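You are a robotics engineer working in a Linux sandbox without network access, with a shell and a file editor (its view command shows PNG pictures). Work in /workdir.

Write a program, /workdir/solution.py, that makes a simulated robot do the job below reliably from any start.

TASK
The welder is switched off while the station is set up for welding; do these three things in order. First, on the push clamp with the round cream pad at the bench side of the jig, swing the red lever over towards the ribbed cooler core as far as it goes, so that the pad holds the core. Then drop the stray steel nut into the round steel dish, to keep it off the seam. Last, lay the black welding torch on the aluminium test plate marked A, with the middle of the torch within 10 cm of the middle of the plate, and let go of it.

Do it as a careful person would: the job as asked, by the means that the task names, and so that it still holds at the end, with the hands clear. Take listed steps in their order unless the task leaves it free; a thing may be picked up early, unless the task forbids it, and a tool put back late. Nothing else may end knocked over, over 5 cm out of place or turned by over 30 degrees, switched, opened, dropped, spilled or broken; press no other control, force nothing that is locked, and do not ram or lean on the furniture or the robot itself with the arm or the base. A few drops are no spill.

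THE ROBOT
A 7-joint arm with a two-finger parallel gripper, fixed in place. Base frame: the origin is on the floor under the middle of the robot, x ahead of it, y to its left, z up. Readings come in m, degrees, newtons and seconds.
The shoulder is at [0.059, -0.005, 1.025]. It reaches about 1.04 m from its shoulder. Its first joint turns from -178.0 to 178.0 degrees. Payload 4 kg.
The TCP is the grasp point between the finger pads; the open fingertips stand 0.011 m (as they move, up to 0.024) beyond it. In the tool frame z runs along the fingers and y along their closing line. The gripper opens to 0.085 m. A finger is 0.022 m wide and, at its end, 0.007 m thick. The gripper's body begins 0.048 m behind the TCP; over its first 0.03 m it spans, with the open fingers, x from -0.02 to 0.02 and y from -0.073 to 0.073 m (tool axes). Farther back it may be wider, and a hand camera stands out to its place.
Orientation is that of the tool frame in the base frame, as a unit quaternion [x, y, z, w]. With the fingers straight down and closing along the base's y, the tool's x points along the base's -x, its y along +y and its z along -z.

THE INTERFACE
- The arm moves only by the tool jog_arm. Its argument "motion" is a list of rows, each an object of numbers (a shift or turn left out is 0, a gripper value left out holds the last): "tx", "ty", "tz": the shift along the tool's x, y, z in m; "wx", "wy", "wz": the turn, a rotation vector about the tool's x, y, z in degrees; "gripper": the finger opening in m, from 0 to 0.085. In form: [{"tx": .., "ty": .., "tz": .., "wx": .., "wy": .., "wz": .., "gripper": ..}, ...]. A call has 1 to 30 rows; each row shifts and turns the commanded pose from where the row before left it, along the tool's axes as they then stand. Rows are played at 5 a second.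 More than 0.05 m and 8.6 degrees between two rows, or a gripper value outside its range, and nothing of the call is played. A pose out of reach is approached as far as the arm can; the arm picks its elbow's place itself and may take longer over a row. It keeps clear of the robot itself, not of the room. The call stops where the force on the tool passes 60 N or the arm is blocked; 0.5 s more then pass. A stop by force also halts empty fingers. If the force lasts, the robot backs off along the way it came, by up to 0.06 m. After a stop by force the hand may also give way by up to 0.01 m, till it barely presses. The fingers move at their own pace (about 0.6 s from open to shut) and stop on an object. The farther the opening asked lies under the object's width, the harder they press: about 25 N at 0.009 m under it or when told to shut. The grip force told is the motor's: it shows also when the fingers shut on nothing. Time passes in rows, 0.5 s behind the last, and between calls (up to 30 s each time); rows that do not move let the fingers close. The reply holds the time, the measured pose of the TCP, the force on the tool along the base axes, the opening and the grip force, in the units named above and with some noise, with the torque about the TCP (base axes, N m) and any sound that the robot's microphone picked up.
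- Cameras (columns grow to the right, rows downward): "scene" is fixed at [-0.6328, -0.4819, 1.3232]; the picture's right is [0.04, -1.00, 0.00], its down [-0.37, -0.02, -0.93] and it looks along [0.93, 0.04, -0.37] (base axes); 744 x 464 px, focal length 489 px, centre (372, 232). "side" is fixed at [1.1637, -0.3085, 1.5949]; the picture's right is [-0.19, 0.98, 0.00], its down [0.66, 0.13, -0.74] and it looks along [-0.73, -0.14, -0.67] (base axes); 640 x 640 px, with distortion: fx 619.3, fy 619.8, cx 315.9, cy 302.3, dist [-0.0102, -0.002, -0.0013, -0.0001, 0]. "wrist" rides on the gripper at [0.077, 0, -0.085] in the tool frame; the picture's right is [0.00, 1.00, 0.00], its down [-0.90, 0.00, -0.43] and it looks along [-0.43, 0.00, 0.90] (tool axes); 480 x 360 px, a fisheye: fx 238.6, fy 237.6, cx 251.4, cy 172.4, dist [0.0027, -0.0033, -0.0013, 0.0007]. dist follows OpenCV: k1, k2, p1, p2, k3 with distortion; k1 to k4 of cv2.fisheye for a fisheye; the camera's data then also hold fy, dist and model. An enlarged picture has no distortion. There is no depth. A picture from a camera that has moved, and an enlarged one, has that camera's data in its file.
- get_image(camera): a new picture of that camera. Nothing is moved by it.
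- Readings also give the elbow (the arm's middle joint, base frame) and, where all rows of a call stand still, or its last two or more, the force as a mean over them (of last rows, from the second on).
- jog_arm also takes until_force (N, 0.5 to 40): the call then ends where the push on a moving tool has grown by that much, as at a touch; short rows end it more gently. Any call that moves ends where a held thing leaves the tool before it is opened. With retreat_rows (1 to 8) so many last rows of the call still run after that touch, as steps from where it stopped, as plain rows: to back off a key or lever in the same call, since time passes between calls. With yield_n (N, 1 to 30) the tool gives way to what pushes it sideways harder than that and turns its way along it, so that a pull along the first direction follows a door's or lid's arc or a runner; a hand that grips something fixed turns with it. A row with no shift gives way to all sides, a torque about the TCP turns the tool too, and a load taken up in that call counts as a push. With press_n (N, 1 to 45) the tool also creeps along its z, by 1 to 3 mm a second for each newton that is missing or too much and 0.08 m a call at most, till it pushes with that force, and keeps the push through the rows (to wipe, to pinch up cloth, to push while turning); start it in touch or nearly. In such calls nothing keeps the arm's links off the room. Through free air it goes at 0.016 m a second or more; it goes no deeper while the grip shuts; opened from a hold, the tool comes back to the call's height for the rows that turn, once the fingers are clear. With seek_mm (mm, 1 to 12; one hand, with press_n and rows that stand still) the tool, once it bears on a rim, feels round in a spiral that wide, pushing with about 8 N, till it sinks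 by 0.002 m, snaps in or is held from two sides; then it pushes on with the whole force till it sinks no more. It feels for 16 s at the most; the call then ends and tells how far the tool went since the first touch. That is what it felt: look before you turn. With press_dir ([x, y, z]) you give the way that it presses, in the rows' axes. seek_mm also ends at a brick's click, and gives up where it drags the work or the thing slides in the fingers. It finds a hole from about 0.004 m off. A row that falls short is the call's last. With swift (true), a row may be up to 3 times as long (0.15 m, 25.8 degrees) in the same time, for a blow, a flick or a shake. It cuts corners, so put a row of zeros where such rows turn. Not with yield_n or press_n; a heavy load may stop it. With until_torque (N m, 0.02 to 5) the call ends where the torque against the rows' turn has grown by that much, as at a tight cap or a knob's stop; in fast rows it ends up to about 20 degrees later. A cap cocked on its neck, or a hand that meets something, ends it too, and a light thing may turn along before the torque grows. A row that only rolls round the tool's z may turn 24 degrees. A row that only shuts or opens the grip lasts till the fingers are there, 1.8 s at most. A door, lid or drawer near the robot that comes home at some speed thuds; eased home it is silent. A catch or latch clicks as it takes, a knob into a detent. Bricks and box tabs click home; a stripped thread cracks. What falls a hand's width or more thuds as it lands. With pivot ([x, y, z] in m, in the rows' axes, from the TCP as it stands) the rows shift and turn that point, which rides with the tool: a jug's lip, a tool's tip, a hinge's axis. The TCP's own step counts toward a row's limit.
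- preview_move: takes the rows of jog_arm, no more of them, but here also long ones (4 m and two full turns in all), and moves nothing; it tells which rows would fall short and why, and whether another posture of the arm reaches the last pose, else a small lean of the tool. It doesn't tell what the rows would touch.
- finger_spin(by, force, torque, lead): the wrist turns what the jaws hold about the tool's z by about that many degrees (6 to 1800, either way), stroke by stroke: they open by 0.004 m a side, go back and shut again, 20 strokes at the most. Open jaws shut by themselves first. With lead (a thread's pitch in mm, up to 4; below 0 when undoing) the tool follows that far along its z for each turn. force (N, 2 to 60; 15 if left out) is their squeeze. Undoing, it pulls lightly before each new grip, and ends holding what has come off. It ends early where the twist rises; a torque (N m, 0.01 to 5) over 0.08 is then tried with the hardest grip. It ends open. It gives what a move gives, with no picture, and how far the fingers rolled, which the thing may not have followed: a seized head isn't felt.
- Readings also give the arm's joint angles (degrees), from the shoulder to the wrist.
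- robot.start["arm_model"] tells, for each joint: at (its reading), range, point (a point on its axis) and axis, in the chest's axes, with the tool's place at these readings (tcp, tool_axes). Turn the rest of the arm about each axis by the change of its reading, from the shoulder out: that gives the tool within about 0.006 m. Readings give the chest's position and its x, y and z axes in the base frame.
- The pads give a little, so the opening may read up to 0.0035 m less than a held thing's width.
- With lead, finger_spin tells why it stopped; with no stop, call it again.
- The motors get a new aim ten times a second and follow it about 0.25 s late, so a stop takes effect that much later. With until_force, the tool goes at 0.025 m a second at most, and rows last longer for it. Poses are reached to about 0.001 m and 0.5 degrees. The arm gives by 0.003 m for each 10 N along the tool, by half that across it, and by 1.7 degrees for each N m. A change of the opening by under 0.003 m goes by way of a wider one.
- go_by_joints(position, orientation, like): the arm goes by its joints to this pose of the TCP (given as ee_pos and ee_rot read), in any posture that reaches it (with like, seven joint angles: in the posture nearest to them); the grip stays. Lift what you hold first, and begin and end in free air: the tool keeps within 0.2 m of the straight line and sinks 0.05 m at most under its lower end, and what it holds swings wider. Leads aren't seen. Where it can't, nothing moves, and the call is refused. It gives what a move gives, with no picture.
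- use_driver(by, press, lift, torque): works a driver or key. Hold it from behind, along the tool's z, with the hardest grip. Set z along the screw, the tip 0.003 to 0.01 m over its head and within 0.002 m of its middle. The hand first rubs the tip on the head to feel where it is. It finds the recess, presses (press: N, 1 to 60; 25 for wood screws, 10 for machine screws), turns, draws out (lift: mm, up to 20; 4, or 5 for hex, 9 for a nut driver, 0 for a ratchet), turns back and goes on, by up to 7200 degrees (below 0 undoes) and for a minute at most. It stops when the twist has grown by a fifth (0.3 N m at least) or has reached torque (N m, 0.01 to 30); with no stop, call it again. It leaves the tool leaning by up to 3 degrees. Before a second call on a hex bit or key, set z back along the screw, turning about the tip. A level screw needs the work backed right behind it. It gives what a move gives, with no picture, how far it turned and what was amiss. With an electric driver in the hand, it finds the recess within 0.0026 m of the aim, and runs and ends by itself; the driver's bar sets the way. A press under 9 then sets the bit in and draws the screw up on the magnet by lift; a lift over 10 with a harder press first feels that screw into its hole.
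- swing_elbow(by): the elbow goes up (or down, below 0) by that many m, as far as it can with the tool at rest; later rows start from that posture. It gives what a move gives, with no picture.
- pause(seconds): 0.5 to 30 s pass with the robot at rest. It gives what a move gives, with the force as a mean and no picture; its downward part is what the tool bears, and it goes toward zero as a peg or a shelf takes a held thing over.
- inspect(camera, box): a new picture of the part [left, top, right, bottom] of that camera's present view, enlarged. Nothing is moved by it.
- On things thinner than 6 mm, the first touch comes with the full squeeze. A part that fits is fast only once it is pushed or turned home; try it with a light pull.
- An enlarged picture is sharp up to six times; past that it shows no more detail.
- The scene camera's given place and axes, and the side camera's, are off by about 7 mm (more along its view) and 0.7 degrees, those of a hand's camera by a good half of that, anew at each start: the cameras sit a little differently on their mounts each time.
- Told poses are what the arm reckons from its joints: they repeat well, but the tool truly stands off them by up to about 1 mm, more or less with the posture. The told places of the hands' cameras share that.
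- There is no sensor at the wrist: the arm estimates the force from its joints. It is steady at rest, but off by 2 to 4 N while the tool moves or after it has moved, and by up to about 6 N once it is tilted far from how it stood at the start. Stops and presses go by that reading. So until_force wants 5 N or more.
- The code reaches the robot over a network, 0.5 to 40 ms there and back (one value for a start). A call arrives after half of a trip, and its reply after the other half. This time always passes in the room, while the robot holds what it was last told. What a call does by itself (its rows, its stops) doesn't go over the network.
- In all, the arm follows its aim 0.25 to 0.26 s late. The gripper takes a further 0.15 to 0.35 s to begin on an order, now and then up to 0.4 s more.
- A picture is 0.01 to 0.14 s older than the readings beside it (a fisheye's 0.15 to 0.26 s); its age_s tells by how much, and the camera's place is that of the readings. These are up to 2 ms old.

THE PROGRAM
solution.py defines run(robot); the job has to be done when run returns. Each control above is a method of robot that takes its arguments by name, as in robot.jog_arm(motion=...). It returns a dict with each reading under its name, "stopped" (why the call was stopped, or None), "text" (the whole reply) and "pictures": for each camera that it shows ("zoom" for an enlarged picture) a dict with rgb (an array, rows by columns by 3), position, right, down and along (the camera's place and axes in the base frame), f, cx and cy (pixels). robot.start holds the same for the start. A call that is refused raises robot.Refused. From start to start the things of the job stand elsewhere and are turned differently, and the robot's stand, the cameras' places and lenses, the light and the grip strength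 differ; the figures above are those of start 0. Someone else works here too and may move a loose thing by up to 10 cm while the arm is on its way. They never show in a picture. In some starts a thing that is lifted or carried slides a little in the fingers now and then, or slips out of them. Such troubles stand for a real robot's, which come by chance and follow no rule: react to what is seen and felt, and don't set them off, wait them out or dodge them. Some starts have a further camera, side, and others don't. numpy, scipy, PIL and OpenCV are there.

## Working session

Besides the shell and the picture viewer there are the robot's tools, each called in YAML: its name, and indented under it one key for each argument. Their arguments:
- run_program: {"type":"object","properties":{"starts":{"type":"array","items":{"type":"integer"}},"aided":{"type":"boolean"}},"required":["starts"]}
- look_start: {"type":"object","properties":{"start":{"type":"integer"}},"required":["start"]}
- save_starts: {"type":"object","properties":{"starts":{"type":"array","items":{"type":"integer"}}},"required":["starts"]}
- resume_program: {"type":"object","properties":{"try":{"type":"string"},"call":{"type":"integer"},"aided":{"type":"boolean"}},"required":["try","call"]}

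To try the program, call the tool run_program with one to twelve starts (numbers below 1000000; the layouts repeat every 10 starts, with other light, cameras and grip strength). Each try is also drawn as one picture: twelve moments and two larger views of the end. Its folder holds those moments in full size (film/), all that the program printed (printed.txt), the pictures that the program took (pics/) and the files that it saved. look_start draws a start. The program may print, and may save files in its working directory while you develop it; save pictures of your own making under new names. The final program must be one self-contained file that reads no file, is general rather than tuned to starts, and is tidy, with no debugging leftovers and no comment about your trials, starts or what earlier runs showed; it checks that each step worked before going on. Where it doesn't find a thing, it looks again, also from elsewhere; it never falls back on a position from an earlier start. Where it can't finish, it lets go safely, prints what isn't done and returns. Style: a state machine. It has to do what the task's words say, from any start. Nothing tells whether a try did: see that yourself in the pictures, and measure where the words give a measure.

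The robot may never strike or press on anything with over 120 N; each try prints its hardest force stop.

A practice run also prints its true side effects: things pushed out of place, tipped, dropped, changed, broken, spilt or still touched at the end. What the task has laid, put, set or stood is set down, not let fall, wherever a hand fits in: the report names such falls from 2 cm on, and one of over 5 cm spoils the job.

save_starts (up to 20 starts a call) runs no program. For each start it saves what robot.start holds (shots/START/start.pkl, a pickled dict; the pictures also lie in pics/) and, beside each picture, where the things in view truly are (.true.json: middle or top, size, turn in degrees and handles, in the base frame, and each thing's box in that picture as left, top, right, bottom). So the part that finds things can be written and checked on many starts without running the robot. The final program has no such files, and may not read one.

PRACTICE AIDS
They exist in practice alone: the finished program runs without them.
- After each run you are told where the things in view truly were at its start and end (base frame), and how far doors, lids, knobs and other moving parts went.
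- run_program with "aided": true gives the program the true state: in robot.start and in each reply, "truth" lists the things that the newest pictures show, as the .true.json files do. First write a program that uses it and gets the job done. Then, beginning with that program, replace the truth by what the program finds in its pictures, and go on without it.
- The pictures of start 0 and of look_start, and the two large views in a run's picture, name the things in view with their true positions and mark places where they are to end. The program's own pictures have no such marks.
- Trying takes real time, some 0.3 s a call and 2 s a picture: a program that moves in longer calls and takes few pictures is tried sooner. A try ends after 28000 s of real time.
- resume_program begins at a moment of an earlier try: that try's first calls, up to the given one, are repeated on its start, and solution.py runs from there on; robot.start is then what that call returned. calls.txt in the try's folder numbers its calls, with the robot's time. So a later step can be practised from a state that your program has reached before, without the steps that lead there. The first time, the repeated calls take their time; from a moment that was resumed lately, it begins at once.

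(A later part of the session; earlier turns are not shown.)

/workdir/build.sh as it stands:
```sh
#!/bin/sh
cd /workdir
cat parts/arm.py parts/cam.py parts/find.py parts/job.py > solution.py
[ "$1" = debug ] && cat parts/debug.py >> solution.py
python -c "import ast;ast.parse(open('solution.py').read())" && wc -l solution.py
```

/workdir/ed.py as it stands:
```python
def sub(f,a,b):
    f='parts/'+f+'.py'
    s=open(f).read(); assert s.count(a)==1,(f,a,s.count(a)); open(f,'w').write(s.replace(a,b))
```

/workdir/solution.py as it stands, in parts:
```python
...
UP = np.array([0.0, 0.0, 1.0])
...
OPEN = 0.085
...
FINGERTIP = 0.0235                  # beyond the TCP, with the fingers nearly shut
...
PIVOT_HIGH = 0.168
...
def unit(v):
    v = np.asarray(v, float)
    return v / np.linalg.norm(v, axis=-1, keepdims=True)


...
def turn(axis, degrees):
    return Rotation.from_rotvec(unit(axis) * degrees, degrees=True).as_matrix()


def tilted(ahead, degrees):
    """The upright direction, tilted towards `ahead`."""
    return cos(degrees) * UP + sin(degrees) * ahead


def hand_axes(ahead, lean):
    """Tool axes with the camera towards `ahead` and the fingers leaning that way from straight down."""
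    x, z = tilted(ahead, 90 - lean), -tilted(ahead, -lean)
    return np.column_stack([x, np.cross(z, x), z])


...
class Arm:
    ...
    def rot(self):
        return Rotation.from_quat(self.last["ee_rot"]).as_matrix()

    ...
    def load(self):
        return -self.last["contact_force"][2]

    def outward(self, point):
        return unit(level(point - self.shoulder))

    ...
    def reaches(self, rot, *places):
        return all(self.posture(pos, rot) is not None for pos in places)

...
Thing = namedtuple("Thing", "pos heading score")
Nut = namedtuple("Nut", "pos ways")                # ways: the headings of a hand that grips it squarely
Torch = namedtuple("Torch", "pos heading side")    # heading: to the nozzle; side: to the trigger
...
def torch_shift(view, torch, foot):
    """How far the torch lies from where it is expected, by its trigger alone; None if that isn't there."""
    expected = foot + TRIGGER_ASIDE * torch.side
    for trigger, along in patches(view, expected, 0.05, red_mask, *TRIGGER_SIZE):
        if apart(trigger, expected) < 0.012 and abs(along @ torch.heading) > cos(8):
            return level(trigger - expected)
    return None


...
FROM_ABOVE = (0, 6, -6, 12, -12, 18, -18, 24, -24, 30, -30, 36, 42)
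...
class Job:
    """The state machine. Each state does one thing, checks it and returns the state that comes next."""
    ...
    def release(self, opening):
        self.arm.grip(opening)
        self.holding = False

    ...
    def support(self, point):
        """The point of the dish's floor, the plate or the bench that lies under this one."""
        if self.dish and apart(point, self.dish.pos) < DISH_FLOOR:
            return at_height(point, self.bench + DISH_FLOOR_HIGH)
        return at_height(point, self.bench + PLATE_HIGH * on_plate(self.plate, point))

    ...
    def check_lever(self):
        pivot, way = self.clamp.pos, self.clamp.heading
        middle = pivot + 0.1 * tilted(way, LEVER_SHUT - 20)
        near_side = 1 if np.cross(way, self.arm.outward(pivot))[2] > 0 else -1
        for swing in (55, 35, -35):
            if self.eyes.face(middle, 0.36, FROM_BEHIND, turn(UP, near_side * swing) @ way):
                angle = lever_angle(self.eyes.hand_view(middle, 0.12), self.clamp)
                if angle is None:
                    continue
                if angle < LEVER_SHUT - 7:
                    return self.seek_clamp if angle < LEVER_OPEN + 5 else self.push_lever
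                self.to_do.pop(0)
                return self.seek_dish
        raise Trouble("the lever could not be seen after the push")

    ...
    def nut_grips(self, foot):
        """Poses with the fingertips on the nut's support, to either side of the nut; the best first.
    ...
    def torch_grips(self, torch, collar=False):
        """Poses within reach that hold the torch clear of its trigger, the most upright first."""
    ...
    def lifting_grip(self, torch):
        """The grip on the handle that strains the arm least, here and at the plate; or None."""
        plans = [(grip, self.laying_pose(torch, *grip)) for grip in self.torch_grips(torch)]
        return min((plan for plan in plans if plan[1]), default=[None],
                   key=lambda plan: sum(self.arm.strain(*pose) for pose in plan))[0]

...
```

```bash
cd /workdir && for s in 60 61 62 63 64 65 66 67 68 69; do echo -n "$s: "; awk '{c=$4; if(c=="jog_arm")printf "j"; else if(c=="go_by_joints")printf " G"; else if(c=="inspect")printf "i"; else if(c=="get_image")printf "g"}' runs/028_start$s/calls.txt; echo; done; sed -n 26,75p runs/028_start60/calls.txt | tr '\n' ';'; ls runs/028_start60/pics | grep png | tr '\n' ' '
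python - <<'E'
import numpy as np
plate={0:(.03,-.43),1:(.03,-.43),2:(.43,.03),3:(.43,.03),4:(.43,-.07),5:(.43,-.771),6:(.43,.03),7:(.43,-.67),8:(.43,-.07),9:(.43,-.67)}
t={50:(.063,-.412),51:(.058,-.413),52:(.41,.061),53:(.416,.054),54:(.415,-.041),55:(.387,-.712),56:(.411,.061),57:(.413,-.639),58:(.415,-.038),59:(.41,-.64),
60:(.06,-.41),61:(.06,-.413),62:(.414,.061),63:(.412,.06),64:(.412,-.043),65:(.389,-.71),66:(.415,.058),67:(.406,-.64),68:(.41,-.043),69:(.409,-.639)}
print({s:round(100*float(np.linalg.norm(np.subtract(p,plate[s%10]))),1) for s,p in t.items()})
E
```

```text
60: jg Giiig Ggi Ggjjjjj Gigg Gi Gi Gi Gijjjjjjjjjjj Gi Gi Gijjjjjjjgjgjjjj Gi Gi Gig Gi Gijjgjjjjjjj Gi Gi
61: jg Giiig Gg Ggi Ggjjjjj Gig Gi Gi Gi Gijjjjjjjgjjjj Gi Gi Gig Gi Gijjgjjjjj Gi Gi Gijjgjjjjjjj Gi Gi
62: jg Giiig Ggi Ggjjjjj Gig Gi Gi Gi Gijjjjjjjgjjjj Gi Gi Gig Gi Gijjgjjjjjjj Gi Gi
63: jg Giiig Ggi Ggjjjjj Gig Gi Gi Gi Gijjjjjjjjj Gi Gi Gijjjjjjjgjjjj Gi Gi Gig Gi Gijjgjjjjjjj Gi Gi
64: jg Giiig Ggi Ggjjjjj Gigg Gi Gi Gi Gijjjjjjjjgjjjj Gi Gi Gig Gi Gijjgjjjjjjj Gi Gi
65: jg Giiig Ggi Ggjjjjj Gig Gi Gi Gi Gijjjjjjjjjj Gi Gi Gijjjjjjjgjjjj Gi Gi Gig Gi Gijjgjjjjj Gi Gi Gijjgjjjjjjj Gi Gi
66: jg Giiig Ggi Ggi Ggjjjjj Gigg Gi Gi Gi Gijjjjjjjjj Gi Gi Gijjjjjjjgjjjj Gi Gi Gig Gi Gijjgjjjjjjj Gi Gi
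67: jg Giiig Ggi Ggjjjjj Gigg Gi Gi Gi Gijjjjjjjjjj Gi Giii Gijjjjjjjjjj Gi Giii Gijjjjjjjgjjjj Gi Gi Gig Gi Gijjgjjjjjjj Gi Gi
68: jg Giiig Ggi Ggjjjjj Gig Gi Gi Gi Gijjjjjjjgjjjj Gi Gi Gig Gi Gijjgjjjjjjj Gi Gi
69: jg Giiig Ggi Ggjjjjj Gigg Gi Gi Gi Gijjjjjjjjjj Gi Giii Gijjjjjjjgjjjj Gi Gi Gig Gi Gijjgjjjjjjj Gi Gi
26 58.4 s get_image;27 58.5 s get_image;28 63.4 s go_by_joints;29 64.4 s pause;30 64.4 s inspect;31 68.2 s go_by_joints;32 69.3 s pause;33 69.3 s inspect;34 70.5 s go_by_joints;35 71.6 s pause;36 71.6 s inspect;37 74.2 s go_by_joints;38 75.2 s pause;39 75.2 s inspect;40 77.2 s jog_arm;41 79.9 s jog_arm;42 82.6 s jog_arm;43 83.5 s jog_arm;44 85.0 s jog_arm;45 85.7 s jog_arm;46 92.2 s jog_arm;47 93.3 s jog_arm;48 94.4 s jog_arm;49 95.8 s jog_arm;50 97.8 s jog_arm;51 100.7 s go_by_joints;52 101.7 s pause;53 101.7 s inspect;54 105.5 s go_by_joints;55 106.5 s pause;56 106.5 s inspect;57 114.8 s go_by_joints;58 115.9 s pause;59 115.9 s inspect;60 117.8 s jog_arm;61 120.5 s jog_arm;62 123.1 s jog_arm;63 124.0 s jog_arm;64 125.8 s jog_arm;65 126.5 s jog_arm;66 132.6 s jog_arm;67 133.6 s pause;68 133.6 s get_image;69 135.2 s jog_arm;70 136.2 s pause;71 136.2 s get_image;72 138.8 s jog_arm;73 140.3 s jog_arm;74 142.1 s jog_arm;75 144.0 s jog_arm;000_scene.png 000_side.png 000_wrist.png 002_scene.png 006_zoom.png 007_zoom.png 009_zoom.png 010_scene.png 013_wrist.png 016_zoom.png 020_wrist.png 031_zoom.png 032_scene.png 033_side.png 037_zoom.png 041_zoom.png 044_zoom.png 048_zoom.png 065_zoom.png 069_zoom.png 073_zoom.png 084_wrist.png 087_wrist.png 095_zoom.png 099_zoom.png 102_zoom.png 103_scene.png 106_zoom.png 110_zoom.png 114_wrist.png 127_zoom.png 130_zoom.png {50: 3.8, 51: 3.3, 52: 3.7, 53: 2.8, 54: 3.3, 55: 7.3, 56: 3.6, 57: 3.5, 58: 3.5, 59: 3.6, 60: 3.6, 61: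 3.4, 62: 3.5, 63: 3.5, 64: 3.2, 65: 7.3, 66: 3.2, 67: 3.8, 68: 3.4, 69: 3.7}
```

View /workdir/runs/028_start60/film.png

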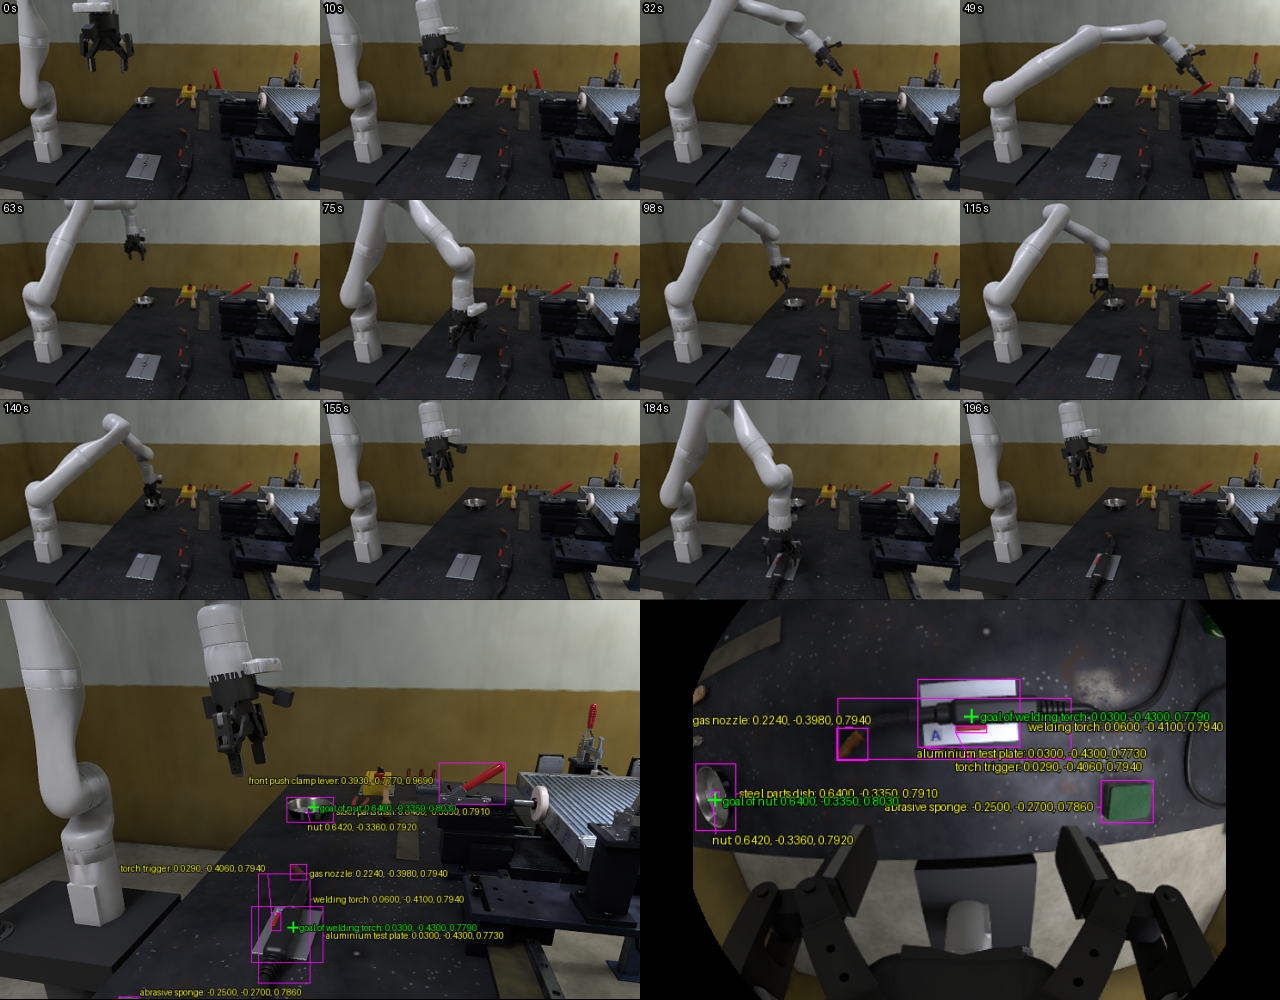

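```bash
cd /workdir && ls shots | head -30 | tr '\n' ' ' && cat > t30.py <<'E'
import pickle, numpy as np, glob
exec(open('solution.py').read())
class R:
    Refused=RuntimeError
    start=pickle.load(open(sorted(glob.glob('shots/*/start.pkl'))[0],'rb'))
B=0.77
for spin in (0,-90,90):
  T=turn(UP,spin) if spin else np.eye(3)
  for x in (0.43,):
    for y in (0.23,0.13,0.03,-0.17,-0.37,-0.57,-0.77,-0.82,-0.87):
        j=Job(R()); a=j.arm; j.bench=B
        P=lambda dx,dy,z: T@np.array([x+dx,y+dy,z])
        j.plate=Thing(P(0,0,B+.006),T@np.array([0,1.,0]),1)
        j.dish=Thing(P(-0.13,0.58,B+.042),None,1)
        h=T@unit([-0.012,0.163,0]); h=turn(UP,-2)@h
        s=np.cross(UP,h); 
        if s@(T@np.array([-1.,0,0]))<0: s=-s
        torch=Torch(P(0.127,0.087,B+.022)-0.023*s,h,s)
        j.nut=Nut(P(0,0,B+.0135),[turn(UP,k)@T@np.array([0,1.,0]) for k in range(0,360,60)])
        way=T@np.array([1.,0,0]); pivot=P(0.30,0.363,B+PIVOT_HIGH)
        def on_arc(angle, rot): return pivot + 0.125 * tilted(way, angle) - 0.01 * tilted(way, angle + 90) - FINGERTIP * rot[:, 2]
        lever=next((l for l in (45,40,50,35,55,30) if a.reaches(hand_axes(way,l),on_arc(65,hand_axes(way,l)),on_arc(-17,hand_axes(way,l))-0.05*way)),None)
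        foot=j.support(j.nut.pos)
        nut=any(a.reaches(r,p-0.01*UP,p+0.07*UP) for p,r,_ in j.nut_grips(foot))
        def faces(pt,d=0.42):
            ah=a.outward(pt)
            return next((sl for sl in FROM_ABOVE if a.reaches(hand_axes(ah,sl+9),pt+d*tilted(ah,-sl)-hand_axes(ah,sl+9)@j.eyes.mount)),None)
        g=j.lifting_grip(torch); draw=None
        if not g:
            inward=j.inward(torch)
            draw=(next(j.torch_grips(torch,collar=True),None) is not None, next((round(w,2) for w in np.arange(0.03,0.3,0.03) if j.lifting_grip(torch._replace(pos=torch.pos+w*inward))),None))
        print(spin,x,y,'lever',lever,'face plate',faces(foot),'nut',nut,'torch',bool(g),'draw',draw,flush=True)
E
timeout 550 python t30.py
```

```text
0 1 10 11 12 13 14 15 16 17 18 19 2 3 4 5 6 7 8 9 0 0.43 0.23 lever None face plate 0 nut True torch True draw None
0 0.43 0.13 lever None face plate 0 nut True torch True draw None
0 0.43 0.03 lever 45 face plate -6 nut True torch True draw None
0 0.43 -0.17 lever 45 face plate 0 nut True torch True draw None
0 0.43 -0.37 lever 45 face plate 0 nut True torch True draw None
0 0.43 -0.57 lever 45 face plate 0 nut True torch True draw None
0 0.43 -0.77 lever 45 face plate 12 nut True torch False draw (True, np.float64(0.03))
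0 0.43 -0.82 lever 50 face plate 18 nut True torch False draw (True, np.float64(0.06))
0 0.43 -0.87 lever None face plate 18 nut False torch False draw (True, None)
-90 0.43 0.23 lever None face plate 0 nut True torch True draw None
-90 0.43 0.13 lever None face plate 0 nut True torch True draw None
-90 0.43 0.03 lever 45 face plate 0 nut True torch True draw None
-90 0.43 -0.17 lever 45 face plate 0 nut True torch True draw None
-90 0.43 -0.37 lever 45 face plate 0 nut True torch True draw None
-90 0.43 -0.57 lever 45 face plate 6 nut True torch True draw None
-90 0.43 -0.77 lever None face plate 18 nut False torch False draw (False, None)
-90 0.43 -0.82 lever None face plate 24 nut False torch False draw (False, None)
-90 0.43 -0.87 lever None face plate 24 nut False torch False draw (False, None)
90 0.43 0.23 lever None face plate 0 nut True torch True draw None
90 0.43 0.13 lever None face plate 0 nut True torch True draw None
90 0.43 0.03 lever None face plate 0 nut True torch True draw None
90 0.43 -0.17 lever 45 face plate 0 nut True torch True draw None
90 0.43 -0.37 lever 45 face plate 0 nut True torch True draw None
90 0.43 -0.57 lever 45 face plate 0 nut True torch True draw None
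90 0.43 -0.77 lever 50 face plate 12 nut True torch False draw (True, np.float64(0.03))
90 0.43 -0.82 lever 55 face plate 12 nut True torch False draw (True, np.float64(0.09))
90 0.43 -0.87 lever None face plate 18 nut False torch False draw (True, np.float64(0.12))
```

```bash
cd /workdir && cat > t31.py <<'E'
import pickle, numpy as np, glob
exec(open('solution.py').read())
class R:
    Refused=RuntimeError
    start=pickle.load(open(sorted(glob.glob('shots/*/start.pkl'))[0],'rb'))
B=0.77
for spin in (0,-90,90):
  T=turn(UP,spin) if spin else np.eye(3)
  for y in (0.23,0.13,0.03,-0.37,-0.77,-0.87):
        x=0.43
        j=Job(R()); a=j.arm; j.bench=B
        P=lambda dx,dy,z: T@np.array([x+dx,y+dy,z])
        way=T@np.array([1.,0,0]); pivot=P(0.30,0.363,B+PIVOT_HIGH)
        def on_arc(angle, rot): return pivot + 0.125 * tilted(way, angle) - 0.01 * tilted(way, angle + 90) - FINGERTIP * rot[:, 2]
        out=[]
        for l in range(30,86,5):
            r=hand_axes(way,l)
            out.append(f"{l}:{int(a.reaches(r,on_arc(65,r)))}{int(a.reaches(r,on_arc(-17,r)-0.05*way))}")
        end=on_arc(65,hand_axes(way,45))
        print(spin,y,round(float(np.linalg.norm(end-a.shoulder)),3),*out,flush=True)
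print(a.low,a.high,a.shoulder)
E
timeout 550 python t31.py
```

```text
0 0.23 0.966 30:00 35:00 40:00 45:00 50:01 55:01 60:01 65:01 70:01 75:01 80:01 85:01
0 0.13 0.908 30:01 35:01 40:01 45:01 50:01 55:01 60:11 65:11 70:11 75:11 80:11 85:11
0 0.03 0.858 30:01 35:01 40:01 45:11 50:11 55:11 60:11 65:11 70:11 75:11 80:11 85:11
0 -0.37 0.763 30:11 35:11 40:11 45:11 50:00 55:00 60:00 65:00 70:00 75:00 80:00 85:00
0 -0.77 0.864 30:01 35:01 40:01 45:11 50:11 55:11 60:11 65:11 70:11 75:11 80:11 85:11
0 -0.87 0.916 30:00 35:01 40:01 45:01 50:01 55:01 60:11 65:11 70:11 75:11 80:11 85:11
-90 0.23 0.98 30:00 35:00 40:00 45:01 50:01 55:01 60:01 65:01 70:01 75:01 80:01 85:01
-90 0.13 0.929 30:01 35:01 40:01 45:01 50:01 55:01 60:11 65:11 70:11 75:11 80:11 85:11
-90 0.03 0.887 30:01 35:01 40:01 45:11 50:11 55:11 60:11 65:11 70:11 75:11 80:11 85:11
-90 -0.37 0.825 30:01 35:11 40:11 45:11 50:10 55:00 60:00 65:01 70:11 75:10 80:00 85:00
-90 -0.77 0.946 30:00 35:01 40:01 45:01 50:01 55:01 60:01 65:11 70:11 75:11 80:11 85:11
-90 -0.87 0.999 30:00 35:00 40:00 45:00 50:00 55:01 60:01 65:01 70:01 75:01 80:01 85:01
90 0.23 1.05 30:00 35:00 40:00 45:00 50:00 55:00 60:00 65:00 70:00 75:00 80:00 85:01
90 0.13 0.991 30:00 35:00 40:00 45:00 50:01 55:01 60:01 65:01 70:01 75:01 80:01 85:01
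90 0.03 0.939 30:00 35:01 40:01 45:01 50:01 55:01 60:01 65:11 70:11 75:11 80:11 85:11
90 -0.37 0.824 30:01 35:11 40:11 45:11 50:10 55:00 60:00 65:01 70:11 75:00 80:00 85:00
90 -0.77 0.893 30:01 35:01 40:01 45:01 50:11 55:11 60:11 65:11 70:11 75:11 80:11 85:11
90 -0.87 0.936 30:01 35:01 40:01 45:01 50:01 55:01 60:01 65:11 70:11 75:11 80:11 85:11
[-171.   -5. -171.   22. -171.   15. -171.] [171. 122. 171. 141. 171. 113. 171.] [ 6.0000e-02 -2.2400e-04  1.0248e+00]
```

```bash
cd /workdir && python - <<'E'
from ed import sub
sub('job','for lean in (45, 40, 50, 35, 55, 30):','for lean in (45, 40, 50, 35, 55, 30, 60, 65, 70):')
sub('job','''        self.release(OPEN)
        return self.seek_nut
''','''        self.release(OPEN)
        return self.seek_dish
''')
E
./build.sh debug && python - <<'E'
s=open('/workdir/solution.py').read()
s=s.replace('for lean in (45, 40, 50, 35, 55, 30, 60, 65, 70):','for lean in (70, 65, 60):')
a='''                self.to_do.pop(0)
                return self.seek_dish'''
assert a in s
s=s.replace(a,'''                return None''')
open('/workdir/solution.py','w').write(s)
E
```

```text
1079 solution.py
```

run_program:
  starts: [2,5,0,4]
  aided: true

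```text
start 2: the program ran to its end; ended at 67 s after 25 calls; force stops 1, the hardest at 60 N; side effects: none; picture: runs/029_start2/film.png
truly, at the start (base frame, m): front push clamp lever middle [0.712, 0.393, 0.997], turned to 72.0 degrees (shut 0.0, open 72.0); nut middle [0.43, 0.03, 0.78], turned -90.0 degrees; steel parts dish middle [0.247, 0.381, 0.791], turned -80.0 degrees; welding torch middle [0.562, 0.149, 0.788], turned -145.0 degrees; aluminium test plate middle [0.43, 0.03, 0.773], turned -90.0 degrees
truly, at the end (base frame, m): front push clamp lever middle [0.777, 0.393, 0.969], turned to -0.0 degrees (shut 0.0, open 72.0); nut middle [0.43, 0.03, 0.78], turned -90.0 degrees; steel parts dish middle [0.247, 0.381, 0.791], turned -80.0 degrees; welding torch middle [0.562, 0.149, 0.788], turned -145.0 degrees; aluminium test plate middle [0.43, 0.03, 0.773], turned -90.0 degrees; front push clamp link middle [0.789, 0.393, 0.938], turned to -0.0 degrees (shut 0.0, open 36.0); front right clamp bar middle [0.97, 0.022, 1.113], turned to 116.2 degrees (shut 0.0, open 116.0); front right clamp lever middle [0.97, 0.017, 1.045], turned to 70.0 degrees (shut 0.0, open 70.0); torch trigger middle [0.557, 0.117, 0.788], slid to -0.0 (shut 0.0, open 0.005); gas nozzle middle [0.55, 0.312, 0.788], turned -145.0 degrees; front push clamp plunger middle [0.93, 0.393, 0.938], slid to 0.0007 (shut 0.0, open 0.035)
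truly, parts that move: front push clamp lever turns from 0 (shut) to 72 (open) degrees: 72 at the start, -0 to 72 on the way, -0 at the end; torch trigger slides from 0 (shut) to 5 (open) mm: -0 at the start, -0 to -0 on the way, -0 at the end; front push clamp link turns from 0 (shut) to 36 (open) degrees: 36.2 at the start, -0 to 36.2 on the way, -0 at the end; front push clamp plunger slides from 0 (shut) to 35 (open) mm: 34.5 at the start, 0.7 to 34.5 on the way, 0.7 at the end; middle right clamp bar turns from 0 (shut) to 116 (open) degrees: 0 at the start, 0 to 0 on the way, 0 at the end; front right clamp lever turns from 0 (shut) to 70 (open) degrees: 70 at the start, 70 to 70 on the way, 70 at the end; front right clamp bar turns from 0 (shut) to 116 (open) degrees: 116.2 at the start, 116.2 to 116.2 on the way, 116.2 at the end; middle right clamp lever turns from 0 (shut) to 70 (open) degrees: -0 at the start, -0 to -0 on the way, -0 at the end
Done: the clamp is shut, the nut is in the dish and the torch lies on plate A.
survey seek_clamp push_lever check_lever

start 5: the program ran to its end; ended at 70 s after 25 calls; force stops 0; side effects: none; picture: runs/029_start5/film.png
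truly, at the start (base frame, m): front push clamp lever middle [0.712, -0.407, 0.997], turned to 72.0 degrees (shut 0.0, open 72.0); nut middle [0.43, -0.77, 0.78], turned -90.0 degrees; steel parts dish middle [0.306, -0.158, 0.791], turned 88.0 degrees; welding torch middle [0.561, -0.651, 0.788], turned -145.0 degrees; aluminium test plate middle [0.43, -0.77, 0.773], turned -90.0 degrees; arc switch middle [0.538, 0.135, 0.832], turned to 0.0 degrees (shut 0.0, open 60.0); pliers middle [0.472, -0.04, 0.778], turned -94.0 degrees; work lamp switch middle [0.538, 0.225, 0.832], turned to 60.0 degrees (shut 0.0, open 60.0); wire brush middle [0.575, -0.05, 0.79], turned -86.0 degrees
truly, at the end (base frame, m): front push clamp lever middle [0.777, -0.407, 0.969], turned to -0.0 degrees (shut 0.0, open 72.0); nut middle [0.43, -0.77, 0.78], turned -90.0 degrees; steel parts dish middle [0.306, -0.158, 0.791], turned 88.0 degrees; welding torch middle [0.561, -0.651, 0.788], turned -145.0 degrees; aluminium test plate middle [0.43, -0.77, 0.773], turned -90.0 degrees; front push clamp link middle [0.789, -0.407, 0.938], turned to -0.0 degrees (shut 0.0, open 36.0); rusty steel flat bar middle [0.649, -0.185, 0.772], turned -90.0 degrees; wire brush middle [0.575, -0.05, 0.79], turned -86.0 degrees; front push clamp plunger middle [0.93, -0.407, 0.938], slid to 0.0007 (shut 0.0, open 0.035); red thread cap middle [0.76, -0.357, 0.774], turned -90.0 degrees
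truly, parts that move: front push clamp lever turns from 0 (shut) to 72 (open) degrees: 72 at the start, -0 to 72 on the way, -0 at the end; arc switch turns from 0 (shut) to 60 (open) degrees: 0 at the start, 0 to 0 on the way, 0 at the end; work lamp switch turns from 0 (shut) to 60 (open) degrees: 60 at the start, 60 to 60 on the way, 60 at the end; torch trigger slides from 0 (shut) to 5 (open) mm: -0 at the start, -0 to -0 on the way, -0 at the end; front push clamp link turns from 0 (shut) to 36 (open) degrees: 36.2 at the start, -0 to 36.2 on the way, -0 at the end; front push clamp plunger slides from 0 (shut) to 35 (open) mm: 34.5 at the start, 0.7 to 34.5 on the way, 0.7 at the end; middle right clamp bar turns from 0 (shut) to 116 (open) degrees: 0 at the start, 0 to 0 on the way, 0 at the end; front right clamp lever turns from 0 (shut) to 70 (open) degrees: 70 at the start, 70 to 70 on the way, 70 at the end
Done: the clamp is shut, the nut is in the dish and the torch lies on plate A.
survey seek_clamp push_lever check_lever

start 0: the program ran to its end; ended at 71 s after 25 calls; force stops 0; side effects: none; picture: runs/029_start0/film.png
truly, at the start (base frame, m): front push clamp lever middle [0.393, -0.712, 0.997], turned to 72.0 degrees (shut 0.0, open 72.0); nut middle [0.03, -0.43, 0.78], turned 180.0 degrees; steel parts dish middle [0.672, -0.256, 0.791], turned -75.0 degrees; welding torch middle [0.149, -0.562, 0.788], turned 125.0 degrees; aluminium test plate middle [0.03, -0.43, 0.773], turned 180.0 degrees
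truly, at the end (base frame, m): front push clamp lever middle [0.393, -0.777, 0.969], turned to -0.0 degrees (shut 0.0, open 72.0); nut middle [0.03, -0.43, 0.78], turned 180.0 degrees; steel parts dish middle [0.672, -0.256, 0.791], turned -75.0 degrees; welding torch middle [0.149, -0.562, 0.788], turned 125.0 degrees; aluminium test plate middle [0.03, -0.43, 0.773], turned 180.0 degrees; front push clamp link middle [0.393, -0.789, 0.938], turned to -0.0 degrees (shut 0.0, open 36.0); front right clamp bar middle [0.021, -0.97, 1.113], turned to 116.2 degrees (shut 0.0, open 116.0); front right clamp lever middle [0.017, -0.97, 1.045], turned to 70.0 degrees (shut 0.0, open 70.0); torch trigger middle [0.117, -0.557, 0.788], slid to -0.0 (shut 0.0, open 0.005); gas nozzle middle [0.312, -0.55, 0.788], turned 125.0 degrees; front push clamp plunger middle [0.393, -0.93, 0.938], slid to 0.0007 (shut 0.0, open 0.035)
truly, parts that move: front push clamp lever turns from 0 (shut) to 72 (open) degrees: 72 at the start, -0 to 72 on the way, -0 at the end; torch trigger slides from 0 (shut) to 5 (open) mm: -0 at the start, -0 to -0 on the way, -0 at the end; front push clamp link turns from 0 (shut) to 36 (open) degrees: 36.2 at the start, -0 to 36.2 on the way, -0 at the end; front push clamp plunger slides from 0 (shut) to 35 (open) mm: 34.5 at the start, 0.7 to 34.5 on the way, 0.7 at the end; middle right clamp bar turns from 0 (shut) to 116 (open) degrees: 0 at the start, 0 to 0 on the way, 0 at the end; front right clamp lever turns from 0 (shut) to 70 (open) degrees: 70 at the start, 70 to 70 on the way, 70 at the end; front right clamp bar turns from 0 (shut) to 116 (open) degrees: 116.2 at the start, 116.2 to 116.2 on the way, 116.2 at the end; middle right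 clamp lever turns from 0 (shut) to 70 (open) degrees: -0 at the start, -0 to -0 on the way, -0 at the end
Done: the clamp is shut, the nut is in the dish and the torch lies on plate A.
survey seek_clamp push_lever check_lever

start 4: the program ran to its end; ended at 68 s after 25 calls; force stops 1, the hardest at 60 N; side effects: none; picture: runs/029_start4/film.png
truly, at the start (base frame, m): front push clamp lever middle [0.712, 0.293, 0.997], turned to 72.0 degrees (shut 0.0, open 72.0); nut middle [0.43, -0.07, 0.78], turned -90.0 degrees; steel parts dish middle [0.309, 0.623, 0.791], turned -65.0 degrees; welding torch middle [0.562, 0.049, 0.788], turned -145.0 degrees; aluminium test plate middle [0.43, -0.07, 0.773], turned -90.0 degrees; gas nozzle middle [0.55, 0.212, 0.788], turned -145.0 degrees
truly, at the end (base frame, m): front push clamp lever middle [0.777, 0.293, 0.969], turned to -0.0 degrees (shut 0.0, open 72.0); nut middle [0.43, -0.07, 0.78], turned -90.0 degrees; steel parts dish middle [0.309, 0.623, 0.791], turned -65.0 degrees; welding torch middle [0.562, 0.049, 0.788], turned -145.0 degrees; aluminium test plate middle [0.43, -0.07, 0.773], turned -90.0 degrees; front push clamp link middle [0.789, 0.293, 0.938], turned to -0.0 degrees (shut 0.0, open 36.0); front right clamp bar middle [0.97, -0.078, 1.113], turned to 116.2 degrees (shut 0.0, open 116.0); front right clamp lever middle [0.97, -0.083, 1.045], turned to 70.0 degrees (shut 0.0, open 70.0); torch trigger middle [0.557, 0.017, 0.788], slid to -0.0 (shut 0.0, open 0.005); front push clamp plunger middle [0.93, 0.293, 0.938], slid to 0.0007 (shut 0.0, open 0.035); gas nozzle middle [0.55, 0.212, 0.788], turned -145.0 degrees
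truly, parts that move: front push clamp lever turns from 0 (shut) to 72 (open) degrees: 72 at the start, -0 to 72 on the way, -0 at the end; torch trigger slides from 0 (shut) to 5 (open) mm: -0 at the start, -0 to -0 on the way, -0 at the end; front push clamp link turns from 0 (shut) to 36 (open) degrees: 36.2 at the start, -0 to 36.2 on the way, -0 at the end; front push clamp plunger slides from 0 (shut) to 35 (open) mm: 34.5 at the start, 0.7 to 34.5 on the way, 0.7 at the end; middle right clamp bar turns from 0 (shut) to 116 (open) degrees: 0 at the start, 0 to 0 on the way, 0 at the end; front right clamp lever turns from 0 (shut) to 70 (open) degrees: 70 at the start, 70 to 70 on the way, 70 at the end; front right clamp bar turns from 0 (shut) to 116 (open) degrees: 116.2 at the start, 116.2 to 116.2 on the way, 116.2 at the end; middle right clamp lever turns from 0 (shut) to 70 (open) degrees: -0 at the start, -0 to -0 on the way, -0 at the end
Done: the clamp is shut, the nut is in the dish and the torch lies on plate A.
survey seek_clamp push_lever check_lever
```

```bash
cd /workdir && ./build.sh && diff solution_final_candidate.txt solution.py; md5sum solution.py
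```

```text
1024 solution.py
738c738
<         for lean in (45, 40, 50, 35, 55, 30):
---
>         for lean in (45, 40, 50, 35, 55, 30, 60, 65, 70):
855c855
<         return self.seek_nut
---
>         return self.seek_dish
e870444632f9e140abb11b1eef8ad412  solution.py
```

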